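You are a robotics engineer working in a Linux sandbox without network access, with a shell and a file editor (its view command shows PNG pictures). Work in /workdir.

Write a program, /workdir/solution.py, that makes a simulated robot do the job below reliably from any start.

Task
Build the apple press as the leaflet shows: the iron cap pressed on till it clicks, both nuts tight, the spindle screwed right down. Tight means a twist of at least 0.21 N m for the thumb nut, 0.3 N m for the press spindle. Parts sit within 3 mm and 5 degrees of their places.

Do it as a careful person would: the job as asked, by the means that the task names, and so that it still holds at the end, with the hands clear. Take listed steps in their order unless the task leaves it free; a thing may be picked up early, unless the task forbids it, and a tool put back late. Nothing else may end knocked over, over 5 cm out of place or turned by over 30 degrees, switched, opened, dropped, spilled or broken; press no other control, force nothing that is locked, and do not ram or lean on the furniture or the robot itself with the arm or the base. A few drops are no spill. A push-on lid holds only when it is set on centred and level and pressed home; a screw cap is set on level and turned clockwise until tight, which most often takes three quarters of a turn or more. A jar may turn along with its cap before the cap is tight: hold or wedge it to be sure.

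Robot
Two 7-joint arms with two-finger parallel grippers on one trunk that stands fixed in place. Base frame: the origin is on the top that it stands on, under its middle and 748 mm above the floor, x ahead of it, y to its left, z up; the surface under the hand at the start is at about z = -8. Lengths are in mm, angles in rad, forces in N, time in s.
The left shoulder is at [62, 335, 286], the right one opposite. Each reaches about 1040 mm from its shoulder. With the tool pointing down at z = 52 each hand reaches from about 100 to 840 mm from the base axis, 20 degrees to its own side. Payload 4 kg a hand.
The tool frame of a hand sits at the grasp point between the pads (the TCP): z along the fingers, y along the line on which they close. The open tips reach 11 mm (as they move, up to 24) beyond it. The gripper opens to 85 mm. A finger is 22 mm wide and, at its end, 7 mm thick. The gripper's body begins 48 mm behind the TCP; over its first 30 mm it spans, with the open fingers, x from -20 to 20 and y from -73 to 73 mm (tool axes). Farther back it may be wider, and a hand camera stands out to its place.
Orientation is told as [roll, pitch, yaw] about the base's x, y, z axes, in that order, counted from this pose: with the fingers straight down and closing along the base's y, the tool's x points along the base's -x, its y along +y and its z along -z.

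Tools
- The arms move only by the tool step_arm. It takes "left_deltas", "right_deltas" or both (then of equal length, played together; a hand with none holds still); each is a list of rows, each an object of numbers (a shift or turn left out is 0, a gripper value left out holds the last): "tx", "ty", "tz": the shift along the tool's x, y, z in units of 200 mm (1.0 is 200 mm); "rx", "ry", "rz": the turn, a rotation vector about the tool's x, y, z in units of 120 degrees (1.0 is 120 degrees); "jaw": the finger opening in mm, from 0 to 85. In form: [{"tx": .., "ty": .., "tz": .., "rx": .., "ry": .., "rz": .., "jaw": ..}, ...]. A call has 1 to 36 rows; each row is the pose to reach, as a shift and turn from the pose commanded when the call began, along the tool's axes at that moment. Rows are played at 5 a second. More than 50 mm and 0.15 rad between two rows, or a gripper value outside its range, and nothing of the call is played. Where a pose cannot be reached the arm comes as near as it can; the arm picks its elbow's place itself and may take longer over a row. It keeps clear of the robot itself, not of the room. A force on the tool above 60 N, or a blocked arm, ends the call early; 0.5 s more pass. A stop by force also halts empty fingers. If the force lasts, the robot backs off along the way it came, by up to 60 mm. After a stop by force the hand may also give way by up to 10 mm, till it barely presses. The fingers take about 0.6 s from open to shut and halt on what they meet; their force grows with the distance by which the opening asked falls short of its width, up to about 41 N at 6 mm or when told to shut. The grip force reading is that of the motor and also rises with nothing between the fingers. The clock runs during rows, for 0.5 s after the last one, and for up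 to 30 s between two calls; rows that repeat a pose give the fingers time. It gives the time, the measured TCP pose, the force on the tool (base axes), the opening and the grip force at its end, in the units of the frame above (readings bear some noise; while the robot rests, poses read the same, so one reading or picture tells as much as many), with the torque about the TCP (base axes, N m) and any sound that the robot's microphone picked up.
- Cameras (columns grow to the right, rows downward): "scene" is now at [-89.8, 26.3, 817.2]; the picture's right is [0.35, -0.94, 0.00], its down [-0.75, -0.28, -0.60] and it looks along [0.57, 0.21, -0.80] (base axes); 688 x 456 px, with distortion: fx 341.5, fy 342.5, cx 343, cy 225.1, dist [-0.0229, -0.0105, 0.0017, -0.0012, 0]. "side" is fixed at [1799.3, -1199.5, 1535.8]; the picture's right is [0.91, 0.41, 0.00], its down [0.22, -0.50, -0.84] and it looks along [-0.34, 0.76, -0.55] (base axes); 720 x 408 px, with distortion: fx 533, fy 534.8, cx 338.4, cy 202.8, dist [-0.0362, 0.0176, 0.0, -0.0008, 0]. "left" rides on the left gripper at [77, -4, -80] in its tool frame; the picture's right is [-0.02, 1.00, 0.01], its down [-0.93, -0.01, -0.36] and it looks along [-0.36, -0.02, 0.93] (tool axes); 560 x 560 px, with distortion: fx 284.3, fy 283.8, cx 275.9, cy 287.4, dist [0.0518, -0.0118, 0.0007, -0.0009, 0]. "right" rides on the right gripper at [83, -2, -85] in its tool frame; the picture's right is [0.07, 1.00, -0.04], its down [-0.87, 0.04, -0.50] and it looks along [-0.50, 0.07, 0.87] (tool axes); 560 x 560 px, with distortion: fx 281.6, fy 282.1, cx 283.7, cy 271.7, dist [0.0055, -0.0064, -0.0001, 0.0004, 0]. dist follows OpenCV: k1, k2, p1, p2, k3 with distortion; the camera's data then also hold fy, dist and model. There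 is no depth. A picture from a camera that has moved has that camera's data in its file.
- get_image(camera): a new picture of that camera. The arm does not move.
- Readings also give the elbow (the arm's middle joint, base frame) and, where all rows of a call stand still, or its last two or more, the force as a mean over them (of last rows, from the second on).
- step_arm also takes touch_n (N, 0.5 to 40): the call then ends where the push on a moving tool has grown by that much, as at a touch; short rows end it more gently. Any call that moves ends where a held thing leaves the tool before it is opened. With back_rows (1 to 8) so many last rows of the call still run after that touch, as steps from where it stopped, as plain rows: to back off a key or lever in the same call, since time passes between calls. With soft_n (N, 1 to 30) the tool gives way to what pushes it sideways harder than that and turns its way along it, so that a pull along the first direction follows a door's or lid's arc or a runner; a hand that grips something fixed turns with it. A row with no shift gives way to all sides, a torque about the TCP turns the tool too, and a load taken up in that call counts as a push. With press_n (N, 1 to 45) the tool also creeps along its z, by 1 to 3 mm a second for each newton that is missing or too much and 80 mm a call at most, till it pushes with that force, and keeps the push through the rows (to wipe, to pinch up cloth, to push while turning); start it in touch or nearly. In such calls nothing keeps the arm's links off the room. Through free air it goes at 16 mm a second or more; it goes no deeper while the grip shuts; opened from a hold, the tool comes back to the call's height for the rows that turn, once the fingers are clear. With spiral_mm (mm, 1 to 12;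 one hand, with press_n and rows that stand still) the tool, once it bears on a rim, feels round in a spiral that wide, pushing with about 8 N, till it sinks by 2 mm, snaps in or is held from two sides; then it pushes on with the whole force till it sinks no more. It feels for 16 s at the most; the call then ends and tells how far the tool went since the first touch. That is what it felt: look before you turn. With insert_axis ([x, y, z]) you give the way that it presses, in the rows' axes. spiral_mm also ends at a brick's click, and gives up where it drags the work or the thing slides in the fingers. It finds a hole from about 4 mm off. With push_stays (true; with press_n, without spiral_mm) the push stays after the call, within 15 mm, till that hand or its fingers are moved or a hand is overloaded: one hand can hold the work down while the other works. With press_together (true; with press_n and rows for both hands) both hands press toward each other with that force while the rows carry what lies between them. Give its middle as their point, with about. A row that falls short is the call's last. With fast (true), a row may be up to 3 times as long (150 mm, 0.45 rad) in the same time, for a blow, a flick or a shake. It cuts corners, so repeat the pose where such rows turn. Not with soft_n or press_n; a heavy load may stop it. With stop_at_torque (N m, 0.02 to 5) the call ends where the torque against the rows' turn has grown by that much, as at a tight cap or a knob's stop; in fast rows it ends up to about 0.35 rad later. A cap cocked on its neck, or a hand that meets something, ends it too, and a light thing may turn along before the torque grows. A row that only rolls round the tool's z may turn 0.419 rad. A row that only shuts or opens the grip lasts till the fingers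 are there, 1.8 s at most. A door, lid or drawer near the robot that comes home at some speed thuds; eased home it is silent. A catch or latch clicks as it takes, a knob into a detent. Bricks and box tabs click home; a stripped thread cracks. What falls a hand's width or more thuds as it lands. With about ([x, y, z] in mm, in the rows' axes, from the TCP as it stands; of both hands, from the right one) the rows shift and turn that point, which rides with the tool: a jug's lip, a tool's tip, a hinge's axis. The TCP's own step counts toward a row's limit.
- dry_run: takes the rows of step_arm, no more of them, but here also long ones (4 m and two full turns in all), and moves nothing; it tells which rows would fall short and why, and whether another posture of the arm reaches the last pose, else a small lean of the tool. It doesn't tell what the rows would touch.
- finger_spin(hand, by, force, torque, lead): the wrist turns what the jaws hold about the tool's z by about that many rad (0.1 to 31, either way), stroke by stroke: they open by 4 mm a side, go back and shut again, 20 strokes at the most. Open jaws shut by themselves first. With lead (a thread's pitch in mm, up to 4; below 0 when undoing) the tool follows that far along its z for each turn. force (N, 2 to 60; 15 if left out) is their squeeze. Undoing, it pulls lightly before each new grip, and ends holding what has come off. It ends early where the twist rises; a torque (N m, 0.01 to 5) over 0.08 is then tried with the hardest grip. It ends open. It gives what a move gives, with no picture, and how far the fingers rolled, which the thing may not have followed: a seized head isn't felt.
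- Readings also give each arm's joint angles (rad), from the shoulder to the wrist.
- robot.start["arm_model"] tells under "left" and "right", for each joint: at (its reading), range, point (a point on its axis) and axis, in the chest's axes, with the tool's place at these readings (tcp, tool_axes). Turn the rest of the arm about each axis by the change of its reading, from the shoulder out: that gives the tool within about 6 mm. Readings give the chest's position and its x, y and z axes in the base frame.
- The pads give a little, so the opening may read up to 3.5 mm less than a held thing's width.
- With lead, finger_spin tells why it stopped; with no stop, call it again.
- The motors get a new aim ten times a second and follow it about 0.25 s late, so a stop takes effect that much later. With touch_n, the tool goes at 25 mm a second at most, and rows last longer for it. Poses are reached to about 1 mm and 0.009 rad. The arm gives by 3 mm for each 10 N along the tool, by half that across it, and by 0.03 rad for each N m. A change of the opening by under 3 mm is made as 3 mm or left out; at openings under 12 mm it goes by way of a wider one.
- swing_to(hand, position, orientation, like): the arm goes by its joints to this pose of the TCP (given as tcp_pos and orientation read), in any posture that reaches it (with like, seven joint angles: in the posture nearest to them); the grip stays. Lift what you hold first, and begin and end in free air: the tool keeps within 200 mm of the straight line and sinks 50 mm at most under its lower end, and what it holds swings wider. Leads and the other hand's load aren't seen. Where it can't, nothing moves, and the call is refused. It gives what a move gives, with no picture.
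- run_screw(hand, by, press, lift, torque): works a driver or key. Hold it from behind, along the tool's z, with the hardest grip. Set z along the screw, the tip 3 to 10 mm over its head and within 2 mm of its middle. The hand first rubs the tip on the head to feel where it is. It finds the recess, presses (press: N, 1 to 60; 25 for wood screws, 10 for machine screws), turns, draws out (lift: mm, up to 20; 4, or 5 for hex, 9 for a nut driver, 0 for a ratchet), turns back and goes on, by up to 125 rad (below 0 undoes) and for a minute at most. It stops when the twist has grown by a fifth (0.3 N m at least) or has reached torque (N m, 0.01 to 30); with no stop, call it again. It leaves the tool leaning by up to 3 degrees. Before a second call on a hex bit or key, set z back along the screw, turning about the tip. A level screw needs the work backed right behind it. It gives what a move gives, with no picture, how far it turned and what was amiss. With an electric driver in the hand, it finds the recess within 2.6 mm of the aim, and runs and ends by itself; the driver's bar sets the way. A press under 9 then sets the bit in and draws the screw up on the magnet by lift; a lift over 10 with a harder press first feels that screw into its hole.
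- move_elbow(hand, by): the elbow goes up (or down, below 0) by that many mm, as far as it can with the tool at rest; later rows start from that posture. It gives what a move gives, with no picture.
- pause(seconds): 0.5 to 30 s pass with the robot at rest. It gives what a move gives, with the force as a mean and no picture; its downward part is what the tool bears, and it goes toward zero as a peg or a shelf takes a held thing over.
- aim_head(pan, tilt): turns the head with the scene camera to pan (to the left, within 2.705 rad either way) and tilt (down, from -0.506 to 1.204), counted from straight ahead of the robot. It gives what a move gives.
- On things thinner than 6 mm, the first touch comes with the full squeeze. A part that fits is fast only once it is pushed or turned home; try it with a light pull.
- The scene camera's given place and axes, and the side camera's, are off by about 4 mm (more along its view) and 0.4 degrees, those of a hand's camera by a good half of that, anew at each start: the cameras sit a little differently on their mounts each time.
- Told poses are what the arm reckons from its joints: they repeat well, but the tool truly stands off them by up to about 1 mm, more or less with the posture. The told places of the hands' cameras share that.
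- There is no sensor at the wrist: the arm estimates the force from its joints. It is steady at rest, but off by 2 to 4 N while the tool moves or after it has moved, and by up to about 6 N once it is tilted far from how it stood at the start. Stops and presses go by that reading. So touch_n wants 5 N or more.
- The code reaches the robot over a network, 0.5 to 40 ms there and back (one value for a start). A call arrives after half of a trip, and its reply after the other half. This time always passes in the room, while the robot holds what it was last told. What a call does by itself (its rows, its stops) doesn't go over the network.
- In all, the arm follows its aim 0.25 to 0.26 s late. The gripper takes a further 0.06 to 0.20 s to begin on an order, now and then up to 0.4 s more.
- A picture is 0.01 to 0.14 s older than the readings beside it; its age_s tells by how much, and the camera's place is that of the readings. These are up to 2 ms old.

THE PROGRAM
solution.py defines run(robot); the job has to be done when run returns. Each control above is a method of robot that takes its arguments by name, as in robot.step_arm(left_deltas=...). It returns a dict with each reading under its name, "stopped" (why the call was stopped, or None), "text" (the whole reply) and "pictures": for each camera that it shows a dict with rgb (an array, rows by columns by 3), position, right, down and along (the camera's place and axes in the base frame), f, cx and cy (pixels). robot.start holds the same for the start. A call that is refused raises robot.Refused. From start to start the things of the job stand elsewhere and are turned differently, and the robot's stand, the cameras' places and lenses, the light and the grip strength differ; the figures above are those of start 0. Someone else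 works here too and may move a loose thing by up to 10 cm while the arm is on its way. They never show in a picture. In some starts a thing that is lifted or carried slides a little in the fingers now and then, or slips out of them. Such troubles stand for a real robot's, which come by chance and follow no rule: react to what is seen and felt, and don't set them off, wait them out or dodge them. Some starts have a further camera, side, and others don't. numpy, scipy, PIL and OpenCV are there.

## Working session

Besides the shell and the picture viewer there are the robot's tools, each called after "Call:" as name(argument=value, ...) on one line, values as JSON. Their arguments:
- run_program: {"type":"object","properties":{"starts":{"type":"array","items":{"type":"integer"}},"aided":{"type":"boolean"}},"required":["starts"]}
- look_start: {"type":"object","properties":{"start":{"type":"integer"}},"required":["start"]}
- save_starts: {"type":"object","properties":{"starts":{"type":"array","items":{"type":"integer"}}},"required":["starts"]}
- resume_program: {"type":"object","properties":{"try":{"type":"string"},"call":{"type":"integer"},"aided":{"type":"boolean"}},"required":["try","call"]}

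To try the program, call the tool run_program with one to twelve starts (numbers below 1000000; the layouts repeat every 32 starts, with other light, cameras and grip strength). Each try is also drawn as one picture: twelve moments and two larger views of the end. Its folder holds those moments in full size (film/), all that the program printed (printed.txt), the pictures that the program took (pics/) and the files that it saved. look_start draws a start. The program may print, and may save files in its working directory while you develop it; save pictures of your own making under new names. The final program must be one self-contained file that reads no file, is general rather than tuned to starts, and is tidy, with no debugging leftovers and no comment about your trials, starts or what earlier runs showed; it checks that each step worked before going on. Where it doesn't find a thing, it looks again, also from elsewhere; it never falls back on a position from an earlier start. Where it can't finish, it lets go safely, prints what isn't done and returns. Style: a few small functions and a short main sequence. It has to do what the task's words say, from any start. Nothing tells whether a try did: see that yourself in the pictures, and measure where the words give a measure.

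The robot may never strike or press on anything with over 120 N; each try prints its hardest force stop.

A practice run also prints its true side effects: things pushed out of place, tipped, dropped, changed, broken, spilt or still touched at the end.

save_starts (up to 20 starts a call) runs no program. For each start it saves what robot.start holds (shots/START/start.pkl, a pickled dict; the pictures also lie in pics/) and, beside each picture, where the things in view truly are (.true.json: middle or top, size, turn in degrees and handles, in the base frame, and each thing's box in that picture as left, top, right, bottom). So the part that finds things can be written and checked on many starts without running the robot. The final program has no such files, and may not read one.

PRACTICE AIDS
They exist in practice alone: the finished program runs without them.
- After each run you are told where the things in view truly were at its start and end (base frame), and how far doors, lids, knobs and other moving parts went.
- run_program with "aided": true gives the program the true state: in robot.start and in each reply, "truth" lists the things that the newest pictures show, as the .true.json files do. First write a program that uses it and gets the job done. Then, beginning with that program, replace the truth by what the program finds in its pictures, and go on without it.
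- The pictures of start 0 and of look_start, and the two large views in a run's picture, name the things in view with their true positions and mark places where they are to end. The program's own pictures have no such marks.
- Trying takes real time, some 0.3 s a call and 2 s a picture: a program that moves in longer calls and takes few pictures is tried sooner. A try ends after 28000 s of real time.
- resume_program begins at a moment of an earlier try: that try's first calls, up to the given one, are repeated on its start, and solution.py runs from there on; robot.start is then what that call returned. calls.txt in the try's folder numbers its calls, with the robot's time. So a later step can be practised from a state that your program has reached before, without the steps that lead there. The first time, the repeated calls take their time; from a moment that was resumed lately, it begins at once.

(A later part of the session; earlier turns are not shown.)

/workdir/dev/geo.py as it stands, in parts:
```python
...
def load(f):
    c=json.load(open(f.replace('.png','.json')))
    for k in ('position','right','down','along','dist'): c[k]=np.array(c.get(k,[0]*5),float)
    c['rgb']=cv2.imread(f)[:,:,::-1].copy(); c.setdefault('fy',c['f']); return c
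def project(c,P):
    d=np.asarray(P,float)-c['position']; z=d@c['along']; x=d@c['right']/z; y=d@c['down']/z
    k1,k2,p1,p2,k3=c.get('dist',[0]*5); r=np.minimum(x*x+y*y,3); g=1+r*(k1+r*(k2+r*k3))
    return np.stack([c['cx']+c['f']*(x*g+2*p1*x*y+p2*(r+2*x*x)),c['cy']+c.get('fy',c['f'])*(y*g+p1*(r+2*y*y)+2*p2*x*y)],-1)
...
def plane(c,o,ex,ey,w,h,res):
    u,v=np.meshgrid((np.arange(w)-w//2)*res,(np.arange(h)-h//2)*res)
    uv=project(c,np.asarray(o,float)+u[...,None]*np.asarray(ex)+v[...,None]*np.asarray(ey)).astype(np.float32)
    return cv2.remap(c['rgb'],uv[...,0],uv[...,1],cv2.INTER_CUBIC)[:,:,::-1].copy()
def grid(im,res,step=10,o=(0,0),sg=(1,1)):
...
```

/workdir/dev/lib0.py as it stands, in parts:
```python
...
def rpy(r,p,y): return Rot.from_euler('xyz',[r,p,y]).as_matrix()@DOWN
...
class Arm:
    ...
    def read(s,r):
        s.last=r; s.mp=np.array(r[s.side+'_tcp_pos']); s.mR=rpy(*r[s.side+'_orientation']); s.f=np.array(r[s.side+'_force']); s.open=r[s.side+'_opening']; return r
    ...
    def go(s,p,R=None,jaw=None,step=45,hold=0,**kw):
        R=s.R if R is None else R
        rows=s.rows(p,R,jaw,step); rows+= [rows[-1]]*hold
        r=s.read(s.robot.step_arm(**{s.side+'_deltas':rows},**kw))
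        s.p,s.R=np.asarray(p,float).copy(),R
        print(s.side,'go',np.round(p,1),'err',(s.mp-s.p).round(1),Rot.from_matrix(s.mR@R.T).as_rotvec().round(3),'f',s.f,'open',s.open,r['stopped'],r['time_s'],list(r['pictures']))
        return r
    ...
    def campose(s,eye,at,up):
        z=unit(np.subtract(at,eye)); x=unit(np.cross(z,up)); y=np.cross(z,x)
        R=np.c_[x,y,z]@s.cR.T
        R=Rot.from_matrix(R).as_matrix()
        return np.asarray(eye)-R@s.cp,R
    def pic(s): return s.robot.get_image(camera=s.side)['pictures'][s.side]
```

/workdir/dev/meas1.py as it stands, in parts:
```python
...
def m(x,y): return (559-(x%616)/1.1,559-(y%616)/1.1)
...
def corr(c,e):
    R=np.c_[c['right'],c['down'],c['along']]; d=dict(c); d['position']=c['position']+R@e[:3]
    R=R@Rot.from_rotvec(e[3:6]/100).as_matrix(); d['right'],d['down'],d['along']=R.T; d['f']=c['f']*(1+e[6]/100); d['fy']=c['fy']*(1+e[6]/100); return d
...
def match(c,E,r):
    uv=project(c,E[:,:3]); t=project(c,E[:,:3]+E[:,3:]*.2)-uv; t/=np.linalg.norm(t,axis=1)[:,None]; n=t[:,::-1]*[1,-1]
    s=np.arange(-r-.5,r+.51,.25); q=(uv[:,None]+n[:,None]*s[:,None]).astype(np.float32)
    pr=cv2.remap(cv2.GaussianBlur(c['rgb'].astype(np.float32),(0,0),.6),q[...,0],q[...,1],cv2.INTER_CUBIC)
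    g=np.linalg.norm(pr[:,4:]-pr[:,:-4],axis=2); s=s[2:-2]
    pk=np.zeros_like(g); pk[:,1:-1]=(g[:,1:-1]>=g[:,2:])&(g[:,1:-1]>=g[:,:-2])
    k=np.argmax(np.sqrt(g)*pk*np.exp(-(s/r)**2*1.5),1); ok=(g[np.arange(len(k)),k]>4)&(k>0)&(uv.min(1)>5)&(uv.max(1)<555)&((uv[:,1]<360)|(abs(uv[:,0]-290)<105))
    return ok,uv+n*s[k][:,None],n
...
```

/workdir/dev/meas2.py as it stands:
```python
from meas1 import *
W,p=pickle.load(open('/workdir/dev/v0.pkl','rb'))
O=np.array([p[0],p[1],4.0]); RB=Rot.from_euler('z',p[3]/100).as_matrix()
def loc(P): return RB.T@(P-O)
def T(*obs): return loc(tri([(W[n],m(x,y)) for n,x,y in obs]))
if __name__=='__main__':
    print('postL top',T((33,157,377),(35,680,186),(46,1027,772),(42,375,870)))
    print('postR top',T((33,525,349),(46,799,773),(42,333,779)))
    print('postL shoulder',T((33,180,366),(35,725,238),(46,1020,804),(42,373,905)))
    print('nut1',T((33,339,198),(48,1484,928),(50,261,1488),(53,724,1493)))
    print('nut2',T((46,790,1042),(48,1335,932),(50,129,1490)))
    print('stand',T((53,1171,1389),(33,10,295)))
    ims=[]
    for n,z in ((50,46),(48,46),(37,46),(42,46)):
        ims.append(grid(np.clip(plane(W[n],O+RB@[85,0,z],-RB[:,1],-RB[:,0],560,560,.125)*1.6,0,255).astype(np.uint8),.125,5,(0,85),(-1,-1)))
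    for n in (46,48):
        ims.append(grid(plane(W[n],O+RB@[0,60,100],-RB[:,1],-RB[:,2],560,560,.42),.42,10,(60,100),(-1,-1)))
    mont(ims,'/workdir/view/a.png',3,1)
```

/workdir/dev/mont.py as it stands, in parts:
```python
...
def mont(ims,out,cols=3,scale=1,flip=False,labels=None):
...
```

View /workdir/view/a.png

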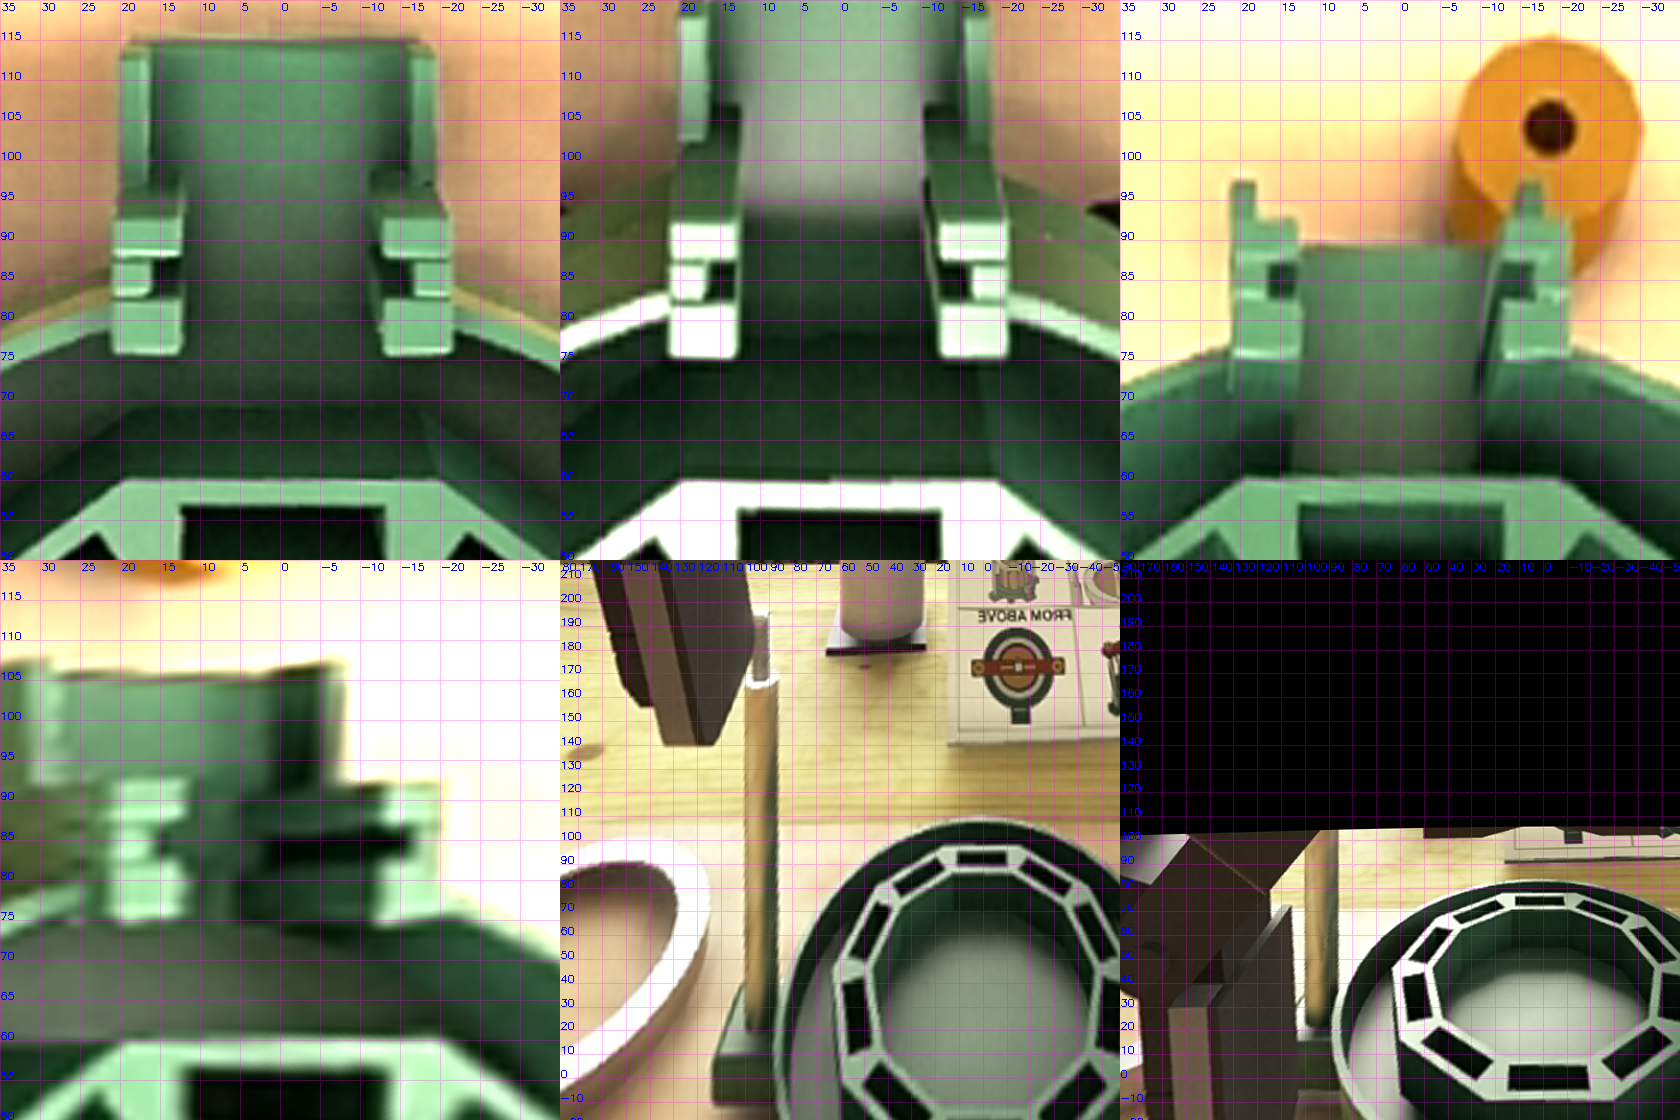

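```bash
cd /workdir; mkdir -p src; cat > src/a_geometry.py <<'E'
"""Builds the apple press with two arms and their hand cameras.

Every part is a small model of boxes and tubes.  The models' edges are fitted to
the pictures to find the parts, on the table and in the fingers, and the same
models tell which grips and ways are free.  Lengths are in mm, angles in rad.
"""
import itertools

import cv2
import numpy as np
from numpy.linalg import inv, norm
from scipy.spatial.transform import Rotation

X, Y, Z = np.eye(3)
PI = np.pi
DEG = PI / 180


class Failed(Exception):
    """A step did not work."""


# ---------------------------------------------------------------- geometry

def unit(v):
    return v / np.maximum(norm(v, axis=-1, keepdims=True), 1e-9)


def shift(x=0.0, y=0.0, z=0.0):
    pose = np.eye(4)
    pose[:3, 3] = x, y, z
    return pose


def turn(rotvec):
    pose = np.eye(4)
    pose[:3, :3] = cv2.Rodrigues(np.asarray(rotvec, float))[0]
    return pose


def frame(origin, z, x):
    """The pose with this z axis whose x axis is as near to x as it can be."""
    z = unit(np.asarray(z, float))
    y = unit(np.cross(z, x))
    pose = shift(*origin)
    pose[:3, :3] = np.c_[np.cross(y, z), y, z]
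    return pose


def carry(pose, points):
    return np.asarray(points) @ pose[:3, :3].T + pose[:3, 3]


def nudged(pose, step):
    """The pose shifted by step[:3] and turned on the spot by step[3:6]."""
    new = turn(step[3:6]) @ pose
    new[:3, 3] = pose[:3, 3] + step[:3]
    return new


def between(a, b):
    """The step that nudges pose a into pose b."""
    return np.r_[b[:3, 3] - a[:3, 3], Rotation.from_matrix(b[:3, :3] @ a[:3, :3].T).as_rotvec()]


def line(a, b):
    """Rows of (point, direction) along a straight edge."""
    a, b = np.asarray(a, float), np.asarray(b, float)
    count = int(np.clip(norm(b - a) / 3, 2, 20))
    along = (np.arange(count)[:, None] + 0.8) / (count + 0.6)
    return np.hstack([a + (b - a) * along, np.tile(unit(b - a), (count, 1))])


def loop(corners):
    return np.vstack([line(a, b) for a, b in zip(corners, np.roll(corners, 1, 0))])


def oblong(x, y, z):
    return np.array([(x, y, z), (-x, y, z), (-x, -y, z), (x, -y, z)])


def circle(radius, z):
    a = np.linspace(0, 2 * PI, int(np.clip(2.5 * radius, 16, 72)), endpoint=False)
    return np.c_[radius * np.cos(a), radius * np.sin(a), z + 0 * a, -np.sin(a), np.cos(a), 0 * a]


def carry_edges(pose, edges):
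    return np.hstack([carry(pose, edges[:, :3]), edges[:, 3:] @ pose[:3, :3].T])


class Shape:
    """Boxes and tubes (pose, half sizes, bore; a box has a bore below 0) with their sharp edges."""

    def __init__(self, poses, half, bore, edges):
        self.poses, self.half, self.bore, self.edges = map(np.asarray, (poses, half, bore, edges))

    def at(self, pose, scale=1.0):
        poses = self.poses.copy()
        poses[:, :3, 3] *= scale
        edges = carry_edges(pose, self.edges * np.repeat([scale, 1], 3))
        return Shape(pose @ poses, self.half * scale, self.bore * scale, edges)

    def local(self, points):
        return (np.atleast_2d(points) - self.poses[:, None, :3, 3]) @ self.poses[:, :3, :3]

    def outline(self, eye):
        """The sharp edges, and the flanks of the tubes as they show from the eye."""
        edges = [self.edges]
        for pose, half, bore, (seen,) in zip(self.poses, self.half, self.bore, self.local(eye)):
            if bore >= 0 and norm(seen[:2]) > 1.2 * half[0]:
                for side in (-1, 1):
                    a = np.arctan2(seen[1], seen[0]) + side * np.arccos(half[0] / norm(seen[:2]))
                    flank = half * (np.cos(a), np.sin(a), 1)
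                    edges.append(line(*carry(pose, [flank * (1, 1, -1), flank])))
        return np.vstack(edges)

    def hides(self, points, eye):
        """Which of the points the eye cannot see for this shape."""
        p = self.local(points)
        d = self.local(eye) - p + 1e-7
        half, bore = self.half[:, None] - 0.25, self.bore[:, None]
        ends = (-half - p) / d, (half - p) / d
        enter, leave = np.minimum(*ends).max(2).clip(0), np.maximum(*ends).min(2).clip(None, 1)
        a, b, c = ((u[..., :2] * v[..., :2]).sum(2) for u, v in ((d, d), (p, d), (p, p)))
        outer, inner = (np.sqrt(np.maximum(b * b - a * (c - r * r), 0)) for r in (half[..., 0], bore + 0.25))
        enter = np.where(bore < 0, enter, np.maximum(enter, (-b - outer) / a))
        leave = np.where(bore < 0, leave, np.minimum(leave, (-b + outer) / a))
        in_bore = (bore > 0) & (enter > (-b - inner) / a) & (leave < (-b + inner) / a)
        return ((enter < leave) & ~in_bore).any(0)

    def distance(self, points):
        """How far each point is from the shape; below 0 inside it."""
        p = np.abs(self.local(points))
        out = p - self.half[:, None]
        tubes = self.bore >= 0
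        radius, bore = np.hypot(p[tubes, :, 0], p[tubes, :, 1]), self.bore[tubes, None]
        out[tubes, :, 0] = radius - self.half[tubes, :1]
        out[tubes, :, 1] = np.where(bore > 0, bore - radius, -np.inf)
        return (norm(out.clip(0), axis=2) + out.max(2).clip(None, 0)).min(0)


def join(*shapes, edges=None):
    poses, half, bore, own = (np.concatenate([getattr(s, name) for s in shapes])
                              for name in ("poses", "half", "bore", "edges"))
    return Shape(poses, half, bore, own if edges is None else np.vstack(edges))


def box(size, middle=(0, 0, 0)):
    x, y, z = half = np.divide(size, 2)
    top, foot = oblong(x, y, z), oblong(x, y, -z)
    edges = np.vstack([loop(top), loop(foot), *map(line, top, foot)])
    return Shape([np.eye(4)], [half], [-1.0], edges).at(shift(*middle))


def tube(radius, low, high, bore=0.0):
    z = (high - low) / 2
    edges = np.vstack([circle(r, end) for r in (radius, bore) if r for end in (z, -z)])
    return Shape([np.eye(4)], [(radius, radius, z)], [bore], edges).at(shift(z=low + z))


E
cat > dev/meas3.py <<'E'
from meas2 import *
exec(open('/workdir/src/a_geometry.py').read())
def fitdims(name,mk,dims,pose,use,free=(0,1,2,5),rs=(5,4,3,2,2,1.5,1.5)):
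    dims=np.array(dims,float); free=list(free)
    def edges(x,c):
        st=np.zeros(6); st[free]=x[:len(free)]; sh=mk(*x[len(free):]).at(nudged(pose,st)); return sh,sh.outline(c['position'])
    x=np.r_[np.zeros(len(free)),dims]
    for r in rs:
        J=[];R=[];ims=[]
        for n in use:
            c=W[n]; sh,E=edges(x,c); ok,q,nn=match(c,E,r); vis=~sh.hides(E[:,:3],c['position']); ok&=vis
            f=lambda E:((project(c,E[:,:3])-q)*nn).sum(1)[ok]
            r0=f(E); R.append(r0); J.append(np.array([(f(edges(x+1e-6*e,c)[1])-r0)/1e-6 for e in np.eye(len(x))]).T)
            uv=project(c,E[:,:3]); lo=uv.min(0)-8; k=300/(uv.max(0)+8-lo).max()
            im=cv2.warpAffine(c['rgb'][:,:,::-1],np.array([[k,0,-k*lo[0]],[0,k,-k*lo[1]]]),(300,300),flags=cv2.INTER_CUBIC)
            for a in ((uv[vis]-lo)*k): cv2.circle(im,tuple(np.round(a).astype(int)),1,(255,0,0),-1)
            ims.append(im)
        J=np.vstack(J);R=np.concatenate(R); d=np.zeros(len(x))
        for it in range(10):
            w=1/(1+((R+J@d)/(r/4))**2); d=-np.linalg.solve(J.T@(J*w[:,None])+np.eye(len(x))*.5,J.T@(w*R))
        x=x+d
    print(name,'pos',pose[:3,3]+x[:3],x[3:len(free)],'dims',x[len(free):],'res',np.median(abs(R)).round(2)); return ims[:3]
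if __name__=='__main__':
    I=[]
    I+=fitdims('ring',lambda r,h,b:tube(r,-h,0,b),[42,9,16],shift(574,477,12.5),[57,53,64,46,61,66,0])
    I+=fitdims('cap',lambda r,h:tube(r,-h,0),[17.5,14.5],shift(609,551,18.5),[57,53,64,61,0])
    I+=fitdims('hoop',lambda r,h,b,t,b2:join(tube(r,-h,0,b2),tube(r,-t,0,b),edges=[circle(r,0),circle(r,-h),circle(b,0),circle(b,-t),circle(b2,-h)]),[63,16.3,48,2,59],shift(420,460,20),[57,66,70,53,46,42,0])
    I+=fitdims('nut',lambda r,h,b:tube(r,-h,0,b),[14,10,4],shift(*(O+RB@[141,-27.6,10])),[48,50,53,46,33])
    I+=fitdims('stand',lambda r,h,b:tube(r,-h,0,b),[20,31,6],shift(*(O+RB@[63,316,30])),[61,66,70,53,0,64],rs=(12,9,7,5,4,3,2,2))
    I+=fitdims('plunger',lambda r,h,b,H:join(tube(r,0,h),tube(b,h,H)),[43.5,12,13,113],shift(318,626,4),[70,46,0],rs=(7,5,4,3,2,2))
    I+=fitdims('sieve',lambda a,b,c:box((a,b,c)),[32,4,43],shift(630,398,25)@turn(Z*-84*DEG),[48,53,57,46,50,61])
    hub=tri([(W[61],m(1024,376)),(W[64],m(1624,381)),(W[57],m(539,199))]); tip=tri([(W[61],m(1215,386)),(W[64],m(1773,397)),(W[57],m(519,135)),(W[70],m(1001,1045))])
    bar=tri([(W[61],m(1051,473)),(W[64],m(1629,445)),(W[57],m(590,208))]); bar2=tri([(W[61],m(1036,302)),(W[64],m(1647,312))])
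    print(hub,tip,bar,bar2,norm(hub-tip),norm(bar-bar2))
    I+=fitdims('spindle',lambda r,L,R,a,b,rb,lb:join(tube(r,-L,-a),tube(R,-a,b),tube(rb,-lb,lb).at(turn(Y*PI/2))),[5.5,80,9.5,12,9,6,40],frame((bar+bar2)/2,hub-tip,bar-bar2),[61,64,70,57,0],free=range(6),rs=(7,5,4,3,2,2))
    mont(I,'/workdir/view/a.png',6,1)
E
cd dev; python3 meas3.py
```

```text
[419.6  257.46  46.01] [528.48 267.9   46.07] [474.04 262.68  46.04] 54.68928141122836
ring pos [573.91 477.09  12.06] [0.01] dims [43.67  8.25 17.16] res 0.25
cap pos [609.31 551.47  16.88] [0.01] dims [17.3  13.52] res 0.25
hoop pos [419.79 459.48  19.76] [0.39] dims [63.51 17.22 49.27  2.68 63.35] res 0.25
nut pos [618.62 247.78  17.35] [0.01] dims [14.22 10.02  3.94] res 0.25
stand pos [508.72 581.83  32.23] [0.16] dims [19.47 28.85  6.48] res 0.25
plunger pos [318.21 626.5    6.75] [0.02] dims [ 43.62  12.11  13.52 108.5 ] res 0.25
sieve pos [629.67 398.44  25.22] [-0.01] dims [32.19  3.84 41.5 ] res 0.25
[528.37 673.25   8.99] [446.6  681.99  -2.2 ] [526.68 715.66   0.2 ] [513.39 631.54  14.41] 82.99602562420789 86.34657801302595Traceback (most recent call last):
  File "/workdir/dev/meas3.py", line 35, in <module>
    I+=fitdims('spindle',lambda r,L,R,a,b,rb,lb:join(tube(r,-L,-a),tube(R,-a,b),tube(rb,-lb,lb).at(turn(Y*PI/2))),[5.5,80,9.5,12,9,6,40],frame((bar+bar2)/2,hub-tip,bar-bar2),[61,64,70,57,0],free=range(6),rs=(7,5,4,3,2,2))
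       ~~~~~~~^^^^^^^^^^^^^^^^^^^^^^^^^^^^^^^^^^^^^^^^^^^^^^^^^^^^^^^^^^^^^^^^^^^^^^^^^^^^^^^^^^^^^^^^^^^^^^^^^^^^^^^^^^^^^^^^^^^^^^^^^^^^^^^^^^^^^^^^^^^^^^^^^^^^^^^^^^^^^^^^^^^^^^^^^^^^^^^^^^^^^^^^^^^^^^^^^^^^^^^^^^^^^^^
  File "/workdir/dev/meas3.py", line 13, in fitdims
    r0=f(E); R.append(r0); J.append(np.array([(f(edges(x+1e-6*e,c)[1])-r0)/1e-6 for e in np.eye(len(x))]).T)
                                               ~^^^^^^^^^^^^^^^^^^^^^^
  File "/workdir/dev/meas3.py", line 12, in <lambda>
    f=lambda E:((project(c,E[:,:3])-q)*nn).sum(1)[ok]
                 ~~~~~~~~~~~~~~~~~~^~
ValueError: operands could not be broadcast together with shapes (203,2) (202,2) 
```

View /workdir/view/a.png

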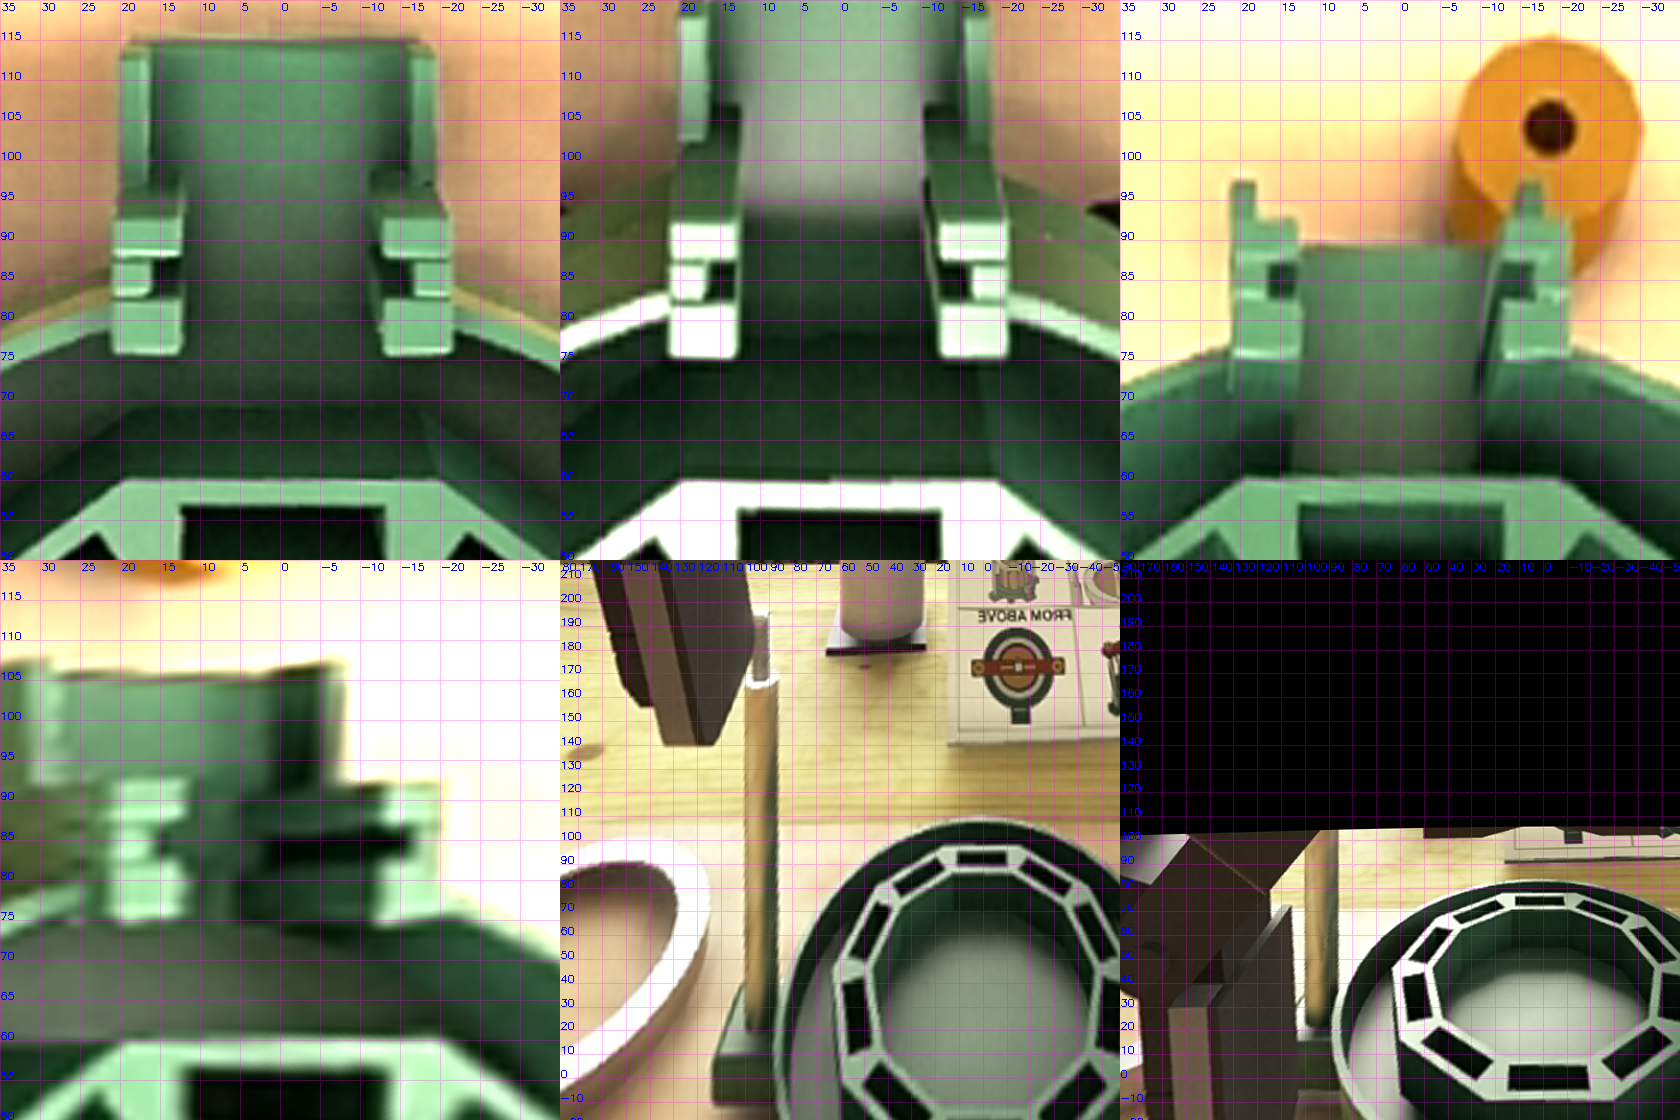

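```bash
cd /workdir; sed -i 's/dims=np.array(dims,float);/dims=np.array(dims,float)+np.random.rand(len(dims))*.01;/' dev/meas3.py; (cd dev; python3 meas3.py | tail -1); sed -i "s/^        print(s.side,'go'.*/&\n        if np.linalg.norm(s.mp-s.p)>3 or Rot.from_matrix(s.mR@R.T).magnitude()>.02: print([l for l in r['text'].split('\\\\n') if not l.startswith(('left_','right_','chest','head'))]); s.p,s.R=s.mp.copy(),s.mR.copy()/" dev/lib0.py; cat dev/lib0.py > solution.py; cat >> solution.py <<'E'
def run(robot):
    import time
    L,R=Arm(robot,'left'),Arm(robot,'right')
    for rows in ([{'tx':.5}],[{'tx':-.5},{'tx':-3}],[{'rz':1},{'rz':2},{'rz':3}],[{'rz':-1}],[{'ty':-2.3}],[{'ry':.7}]):
        t=time.time(); r=robot.dry_run(left_deltas=rows); print({k:v for k,v in r.items() if k not in('truth','text')},time.time()-t)
    R.go([450,-200,330],rpy(0,0,1.57))
    L.go([450,300,330],rpy(0,0,0))
    R.go(*R.campose([430,70,420],[430,300,420],[0,0,-1]))
    R.pic()
    L.go([450,300,330],rpy(0,0,-1.5708))
    for j in (85,50,25,9,0):
        t=time.time(); L.go(L.p,jaw=j,hold=4); t1=time.time(); R.pic(); L.pic(); print(t1-t,time.time()-t1,L.last['left_gripper_force'])
    L.go([450,300,330],rpy(0,0,-3.1416)); R.pic()
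    R.go([450,-200,330],rpy(0,0,1.57))
    R.go([450,-100,330],rpy(0,0,0))
    L.go([450,300,330],rpy(0,0,-1.5708),jaw=85)
    L.go(*L.campose([430,130,420],[430,-100,420],[0,0,-1])); L.pic()
E
```

```text
spindle pos [520.24 673.69   6.71] [ 0.02 -0.   -0.02] dims [ 4.45 77.9   9.82 12.07  9.57  5.84 39.71] res 0.5
```

Call:
run_program(starts=[0], aided=true)

```text
start 0: the program ran to its end; ended at 34 s after 33 calls; force stops 0; side effects: none; picture: runs/006_start0/film.png
truly, at the start (base frame, mm): oak stave middle [570.0, -75.0, 59.0], turned 94.0 degrees; oak stave middle [566.0, -31.0, 59.0], turned -85.0 degrees; oak stave middle [562.0, 14.0, 59.0], turned -85.0 degrees; oak stave middle [558.0, 58.0, 59.0], turned -85.0 degrees; oak stave middle [531.0, 115.0, 59.0], turned 94.0 degrees; oak stave middle [469.0, -84.0, 59.0], turned -85.0 degrees; oak stave middle [443.0, -47.0, 59.0], turned 92.0 degrees; oak stave middle [460.0, 4.0, 59.0], turned -87.0 degrees; oak stave middle [456.0, 49.0, 59.0], turned -85.0 degrees; oak stave middle [452.0, 93.0, 59.0], turned -85.0 degrees; drain ring middle [574.0, 477.0, 8.0], turned -161.0 degrees; spout sieve middle [630.0, 398.0, 25.0], turned -84.0 degrees; basket hoop middle [420.0, 460.0, 12.0], turned 169.0 degrees; wooden plunger middle [318.0, 626.0, 60.0], turned 106.0 degrees; cross beam middle [621.0, -108.0, 14.0], turned -82.0 degrees; iron cap middle [609.0, 551.0, 11.0], turned -56.0 degrees
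truly, at the end (base frame, mm): oak stave middle [570.0, -75.0, 59.0], turned 94.0 degrees; oak stave middle [566.0, -31.0, 59.0], turned -85.0 degrees; oak stave middle [562.0, 14.0, 59.0], turned -85.0 degrees; oak stave middle [558.0, 58.0, 59.0], turned -85.0 degrees; oak stave middle [531.0, 115.0, 59.0], turned 94.0 degrees; oak stave middle [469.0, -84.0, 59.0], turned -85.0 degrees; oak stave middle [443.0, -47.0, 59.0], turned 92.0 degrees; oak stave middle [460.0, 4.0, 59.0], turned -87.0 degrees; oak stave middle [456.0, 49.0, 59.0], turned -85.0 degrees; oak stave middle [452.0, 93.0, 59.0], turned -85.0 degrees; drain ring middle [574.0, 477.0, 8.0], turned -161.0 degrees; spout sieve middle [630.0, 398.0, 25.0], turned -84.0 degrees; basket hoop middle [420.0, 460.0, 12.0], turned 169.0 degrees; wooden plunger middle [318.0, 626.0, 60.0], turned 106.0 degrees; cross beam middle [621.0, -108.0, 14.0], turned -82.0 degrees; iron cap middle [609.0, 551.0, 11.0], turned -56.0 degrees
262, 0.0, 0.0] rad about the base axes)', 'pictures': {}} 0.17001581192016602
{'stopped': None, 'left hand would fall short': 'row 1 (row 1: joint 6 at its end (1 is at the shoulder); short by 0.0 mm and 0.855 rad; no clear posture reaches the last pose from here)', 'pictures': {}} 0.13189053535461426
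right go [ 450 -200  330] err [-10.6  22.5   4.7] [ 0.003 -0.002 -0.217] f [1.6 0.2 0.2] open 85.2 None 3.8 []
['time_s: 3.8', 'right hand out of reach, approached as far as the arm can: row 11 (row 11: joint 6, 7 at its end (1 is at the shoulder); short by 10.0 mm and 0.087 rad)', "right joints allow a turn about the tool's z of: [6.283, 0.0]"]
left go [450 300 330] err [ 0.2 -1.1  0.2] [ 0.002 -0.001  0.   ] f [0.1 0.4 0. ] open 85.2 None 5.3 []
right go [435.9 185.6 449.2] err [ 0.1  0.1 -1.7] [-0.002  0.004  0.003] f [ 2.2  0.1 -2. ] open 85.2 None 8.4 []
left go [450 300 330] err [-0.1 -0.1 -0.3] [ 0.  0. -0.] f [ 2.2 -0.9 -0.1] open 85.2 None 11.3 []
left go [450. 300. 330.] err [-0.1 -0.1 -0.4] [ 0.     0.002 -0.   ] f [ 2.2 -0.8 -0.1] open 85.2 None 12.9 []
1.152512788772583 1.1595714092254639 0.0
left go [450. 300. 330.] err [-0.1  0.  -0.4] [ 0.     0.002 -0.   ] f [ 2.3 -0.8  0. ] open 50.4 None 14.7 []
0.9926595687866211 1.0911874771118164 0.0
left go [450. 300. 330.] err [-0.1 -0.1 -0.4] [ 0.     0.002 -0.   ] f [ 2.1 -0.8 -0.2] open 25.2 None 16.5 []
0.9554917812347412 1.3579332828521729 0.1
left go [450. 300. 330.] err [-0.1  0.  -0.4] [ 0.  0. -0.] f [ 2.3 -0.8 -0.2] open 8.8 None 18.3 []
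0.889613151550293 1.087437629699707 0.1
left go [450. 300. 330.] err [-0.1  0.  -0.4] [ 0.  0. -0.] f [ 2.3 -0.8 -0.2] open 0.0 None 20.1 []
1.2069799900054932 1.1318073272705078 32.9
left go [450 300 330] err [ 0.3  0.1 -0.8] [-0.     0.002  0.   ] f [ 1.8 -0.2 -0.6] open 0.0 None 23.1 []
right go [ 450 -200  330] err [ -7.9 140.1  41.9] [ 0.379  0.004 -0.03 ] f [-0.1 -0.4 -0.8] open 85.2 None 25.7 []
['time_s: 25.7', 'right hand out of reach, approached as far as the arm can: row 6 (row 6: joint 6, 7 at its end (1 is at the shoulder); short by 12.0 mm and 0.035 rad)', "right joints allow a turn about the tool's z of: [6.283, 0.0]"]
right go [ 450 -100  330] err [0.2 0.6 0.5] [-0.002 -0.003 -0.003] f [ 0.3  1.4 -0.2] open 85.2 None 28.7 []
left go [450 300 330] err [ 0.3  0.  -0.2] [-0.004  0.    -0.002] f [ 0.5  0.5 -0.4] open 85.2 None 31.7 []
left go [437.3  27.5 463.4] err [ 0.5 -0.3  0.3] [ 0.003 -0.     0.004] f [ 1.4  4.1 -0.1] open 85.2 None 34.0 []
```

View /workdir/view/a.png

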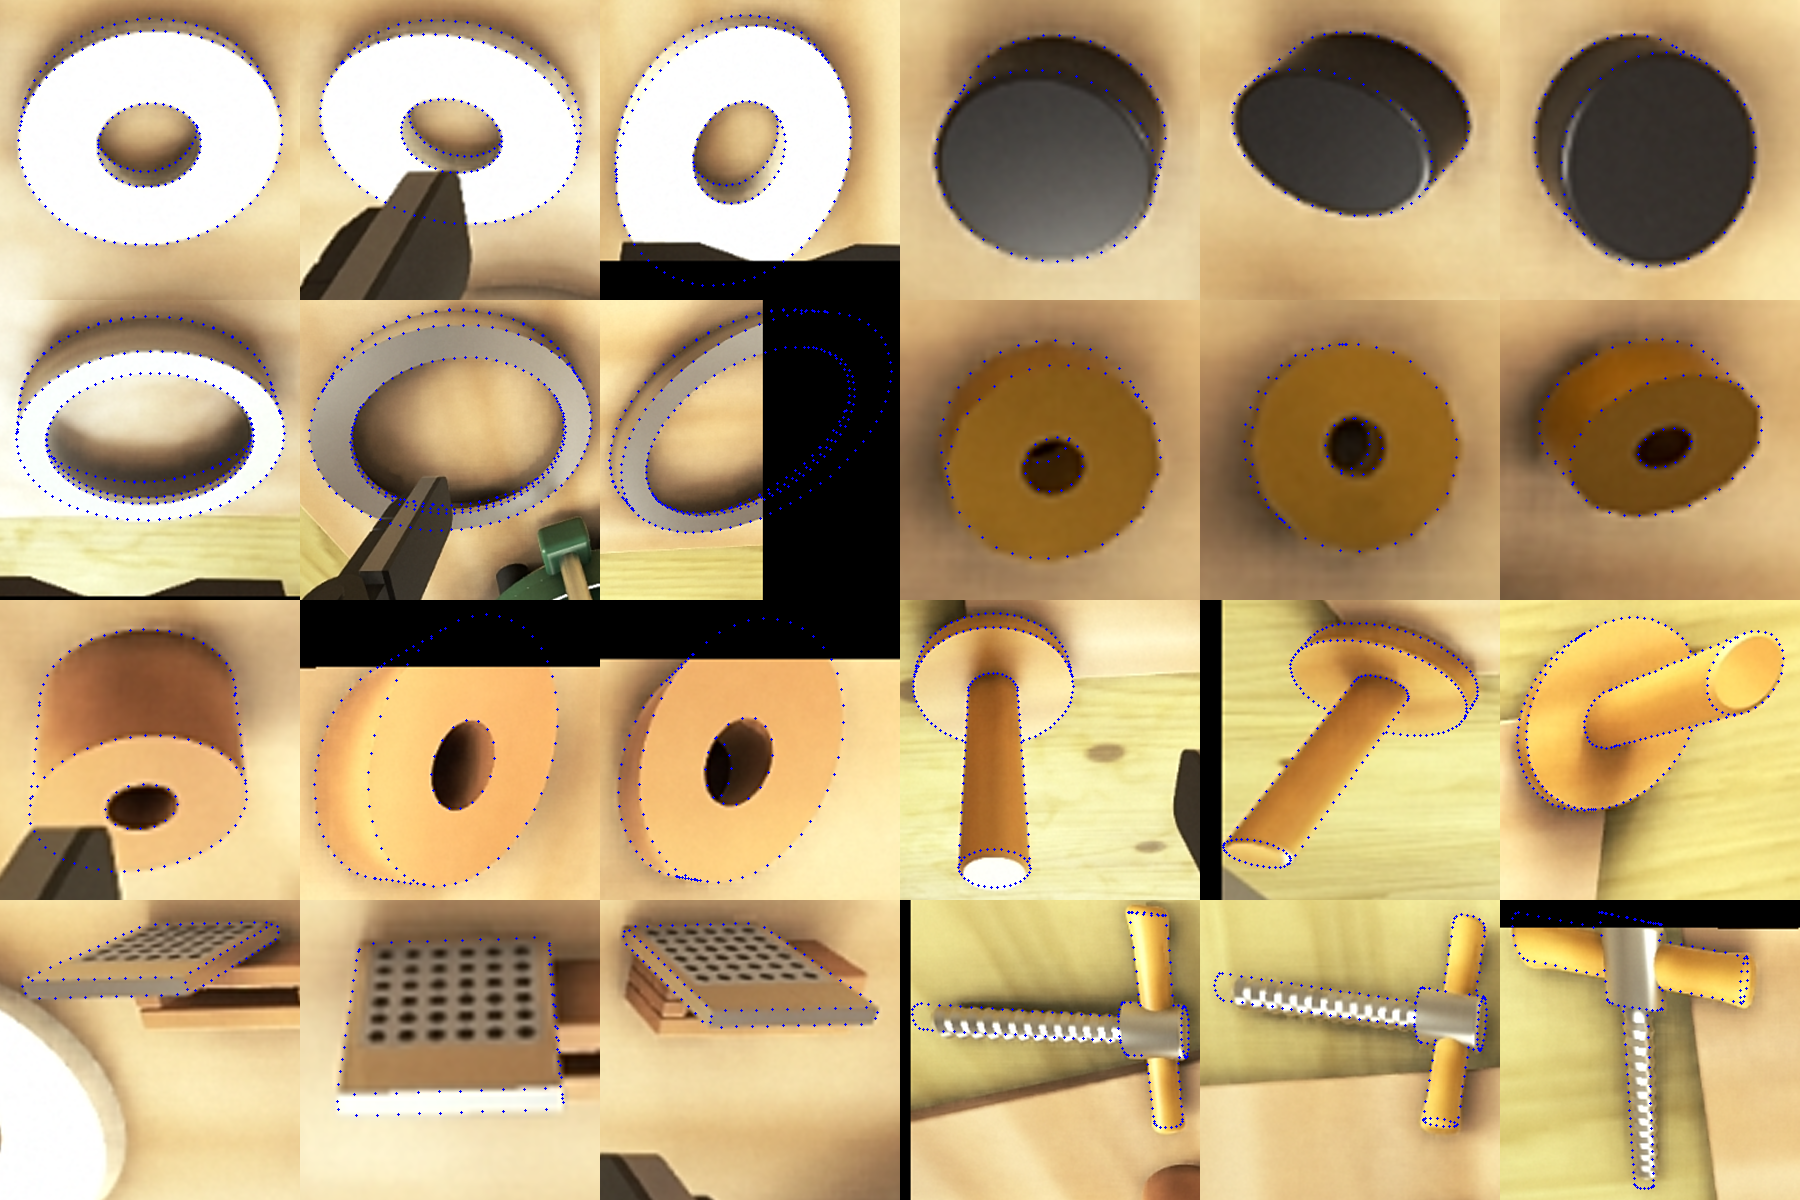

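```bash
cd /workdir; head -5 runs/006_start0/printed.txt; ls runs/006_start0/pics/*.png | xargs -n1 basename | tr '\n' ' '; cat > dev/meas4.py <<'E'
from geo import *; from mont import mont; import glob
from lib0 import rpy
Rs=[load(f) for f in sorted(glob.glob('/workdir/runs/006_start0/pics/*right.png'))[1:]]
Ls=[load(f) for f in sorted(glob.glob('/workdir/runs/006_start0/pics/*left.png'))[1:]]
p=np.array([450,300,329.6]); I=[]
g=lambda im:(255*(im/255.)**.6).astype(np.uint8)
R=rpy(0,0,0); I.append(grid(g(plane(Rs[0],p+R@[30,0,-90],R[:,0],R[:,2],600,600,.45)),.45,20,(30,-90)))
R=rpy(0,0,-1.5708)
for k in (1,2,4): I.append(grid(g(plane(Rs[k],p+R@[-11,0,-40],R[:,1],R[:,2],600,600,.28)),.28,10,(0,-40)))
R=rpy(0,0,-3.1416); I.append(grid(g(plane(Rs[6],p+R@[30,0,-60],R[:,0],R[:,2],600,600,.35)),.35,10,(30,-60)))
R=rpy(0,0,0); I.append(grid(g(plane(Ls[-1],np.array([450,-99.4,330.5])+R@[30,0,-90],R[:,0],R[:,2],600,600,.45)),.45,20,(30,-90)))
mont(I,'/workdir/view/a.png',3,1)
E
cd dev; python3 meas4.py
```

```text
{'stopped': None, 'every row is in reach': '', 'pictures': {}} 0.10715508460998535
{'stopped': None, 'left hand would fall short': 'row 2 (row 2: joint 4, 6 at its end (1 is at the shoulder); short by 346.0 mm and 0.0 rad; no clear posture reaches the last pose from here)', 'pictures': {}} 0.167771577835083
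{'stopped': None, 'every row is in reach': '', 'pictures': {}} 0.08241701126098633
{'stopped': None, 'left hand would fall short': 'row 1 (row 1: joint 6, 7 at its end (1 is at the shoulder); short by 2.0 mm and 0.785 rad; another posture of the arm reaches the last pose)', 'pictures': {}} 0.14980220794677734
{'stopped': None, 'left hand would fall short': 'row 1 (row 1: the arm would meet the other arm; short by 73.0 mm and 0.0 rad; no clear posture reaches the last pose from here; it does with the tool turned by [-0.262, 0.0, 0.0] rad about the base axes)', 'pictures': {}} 0.17001581192016602
000_left.png 000_right.png 000_scene.png 000_side.png 011_right.png 015_right.png 016_left.png 018_right.png 019_left.png 022_right.png 023_left.png 025_right.png 026_left.png 028_right.png 029_left.png 032_right.png 039_left.png 
```

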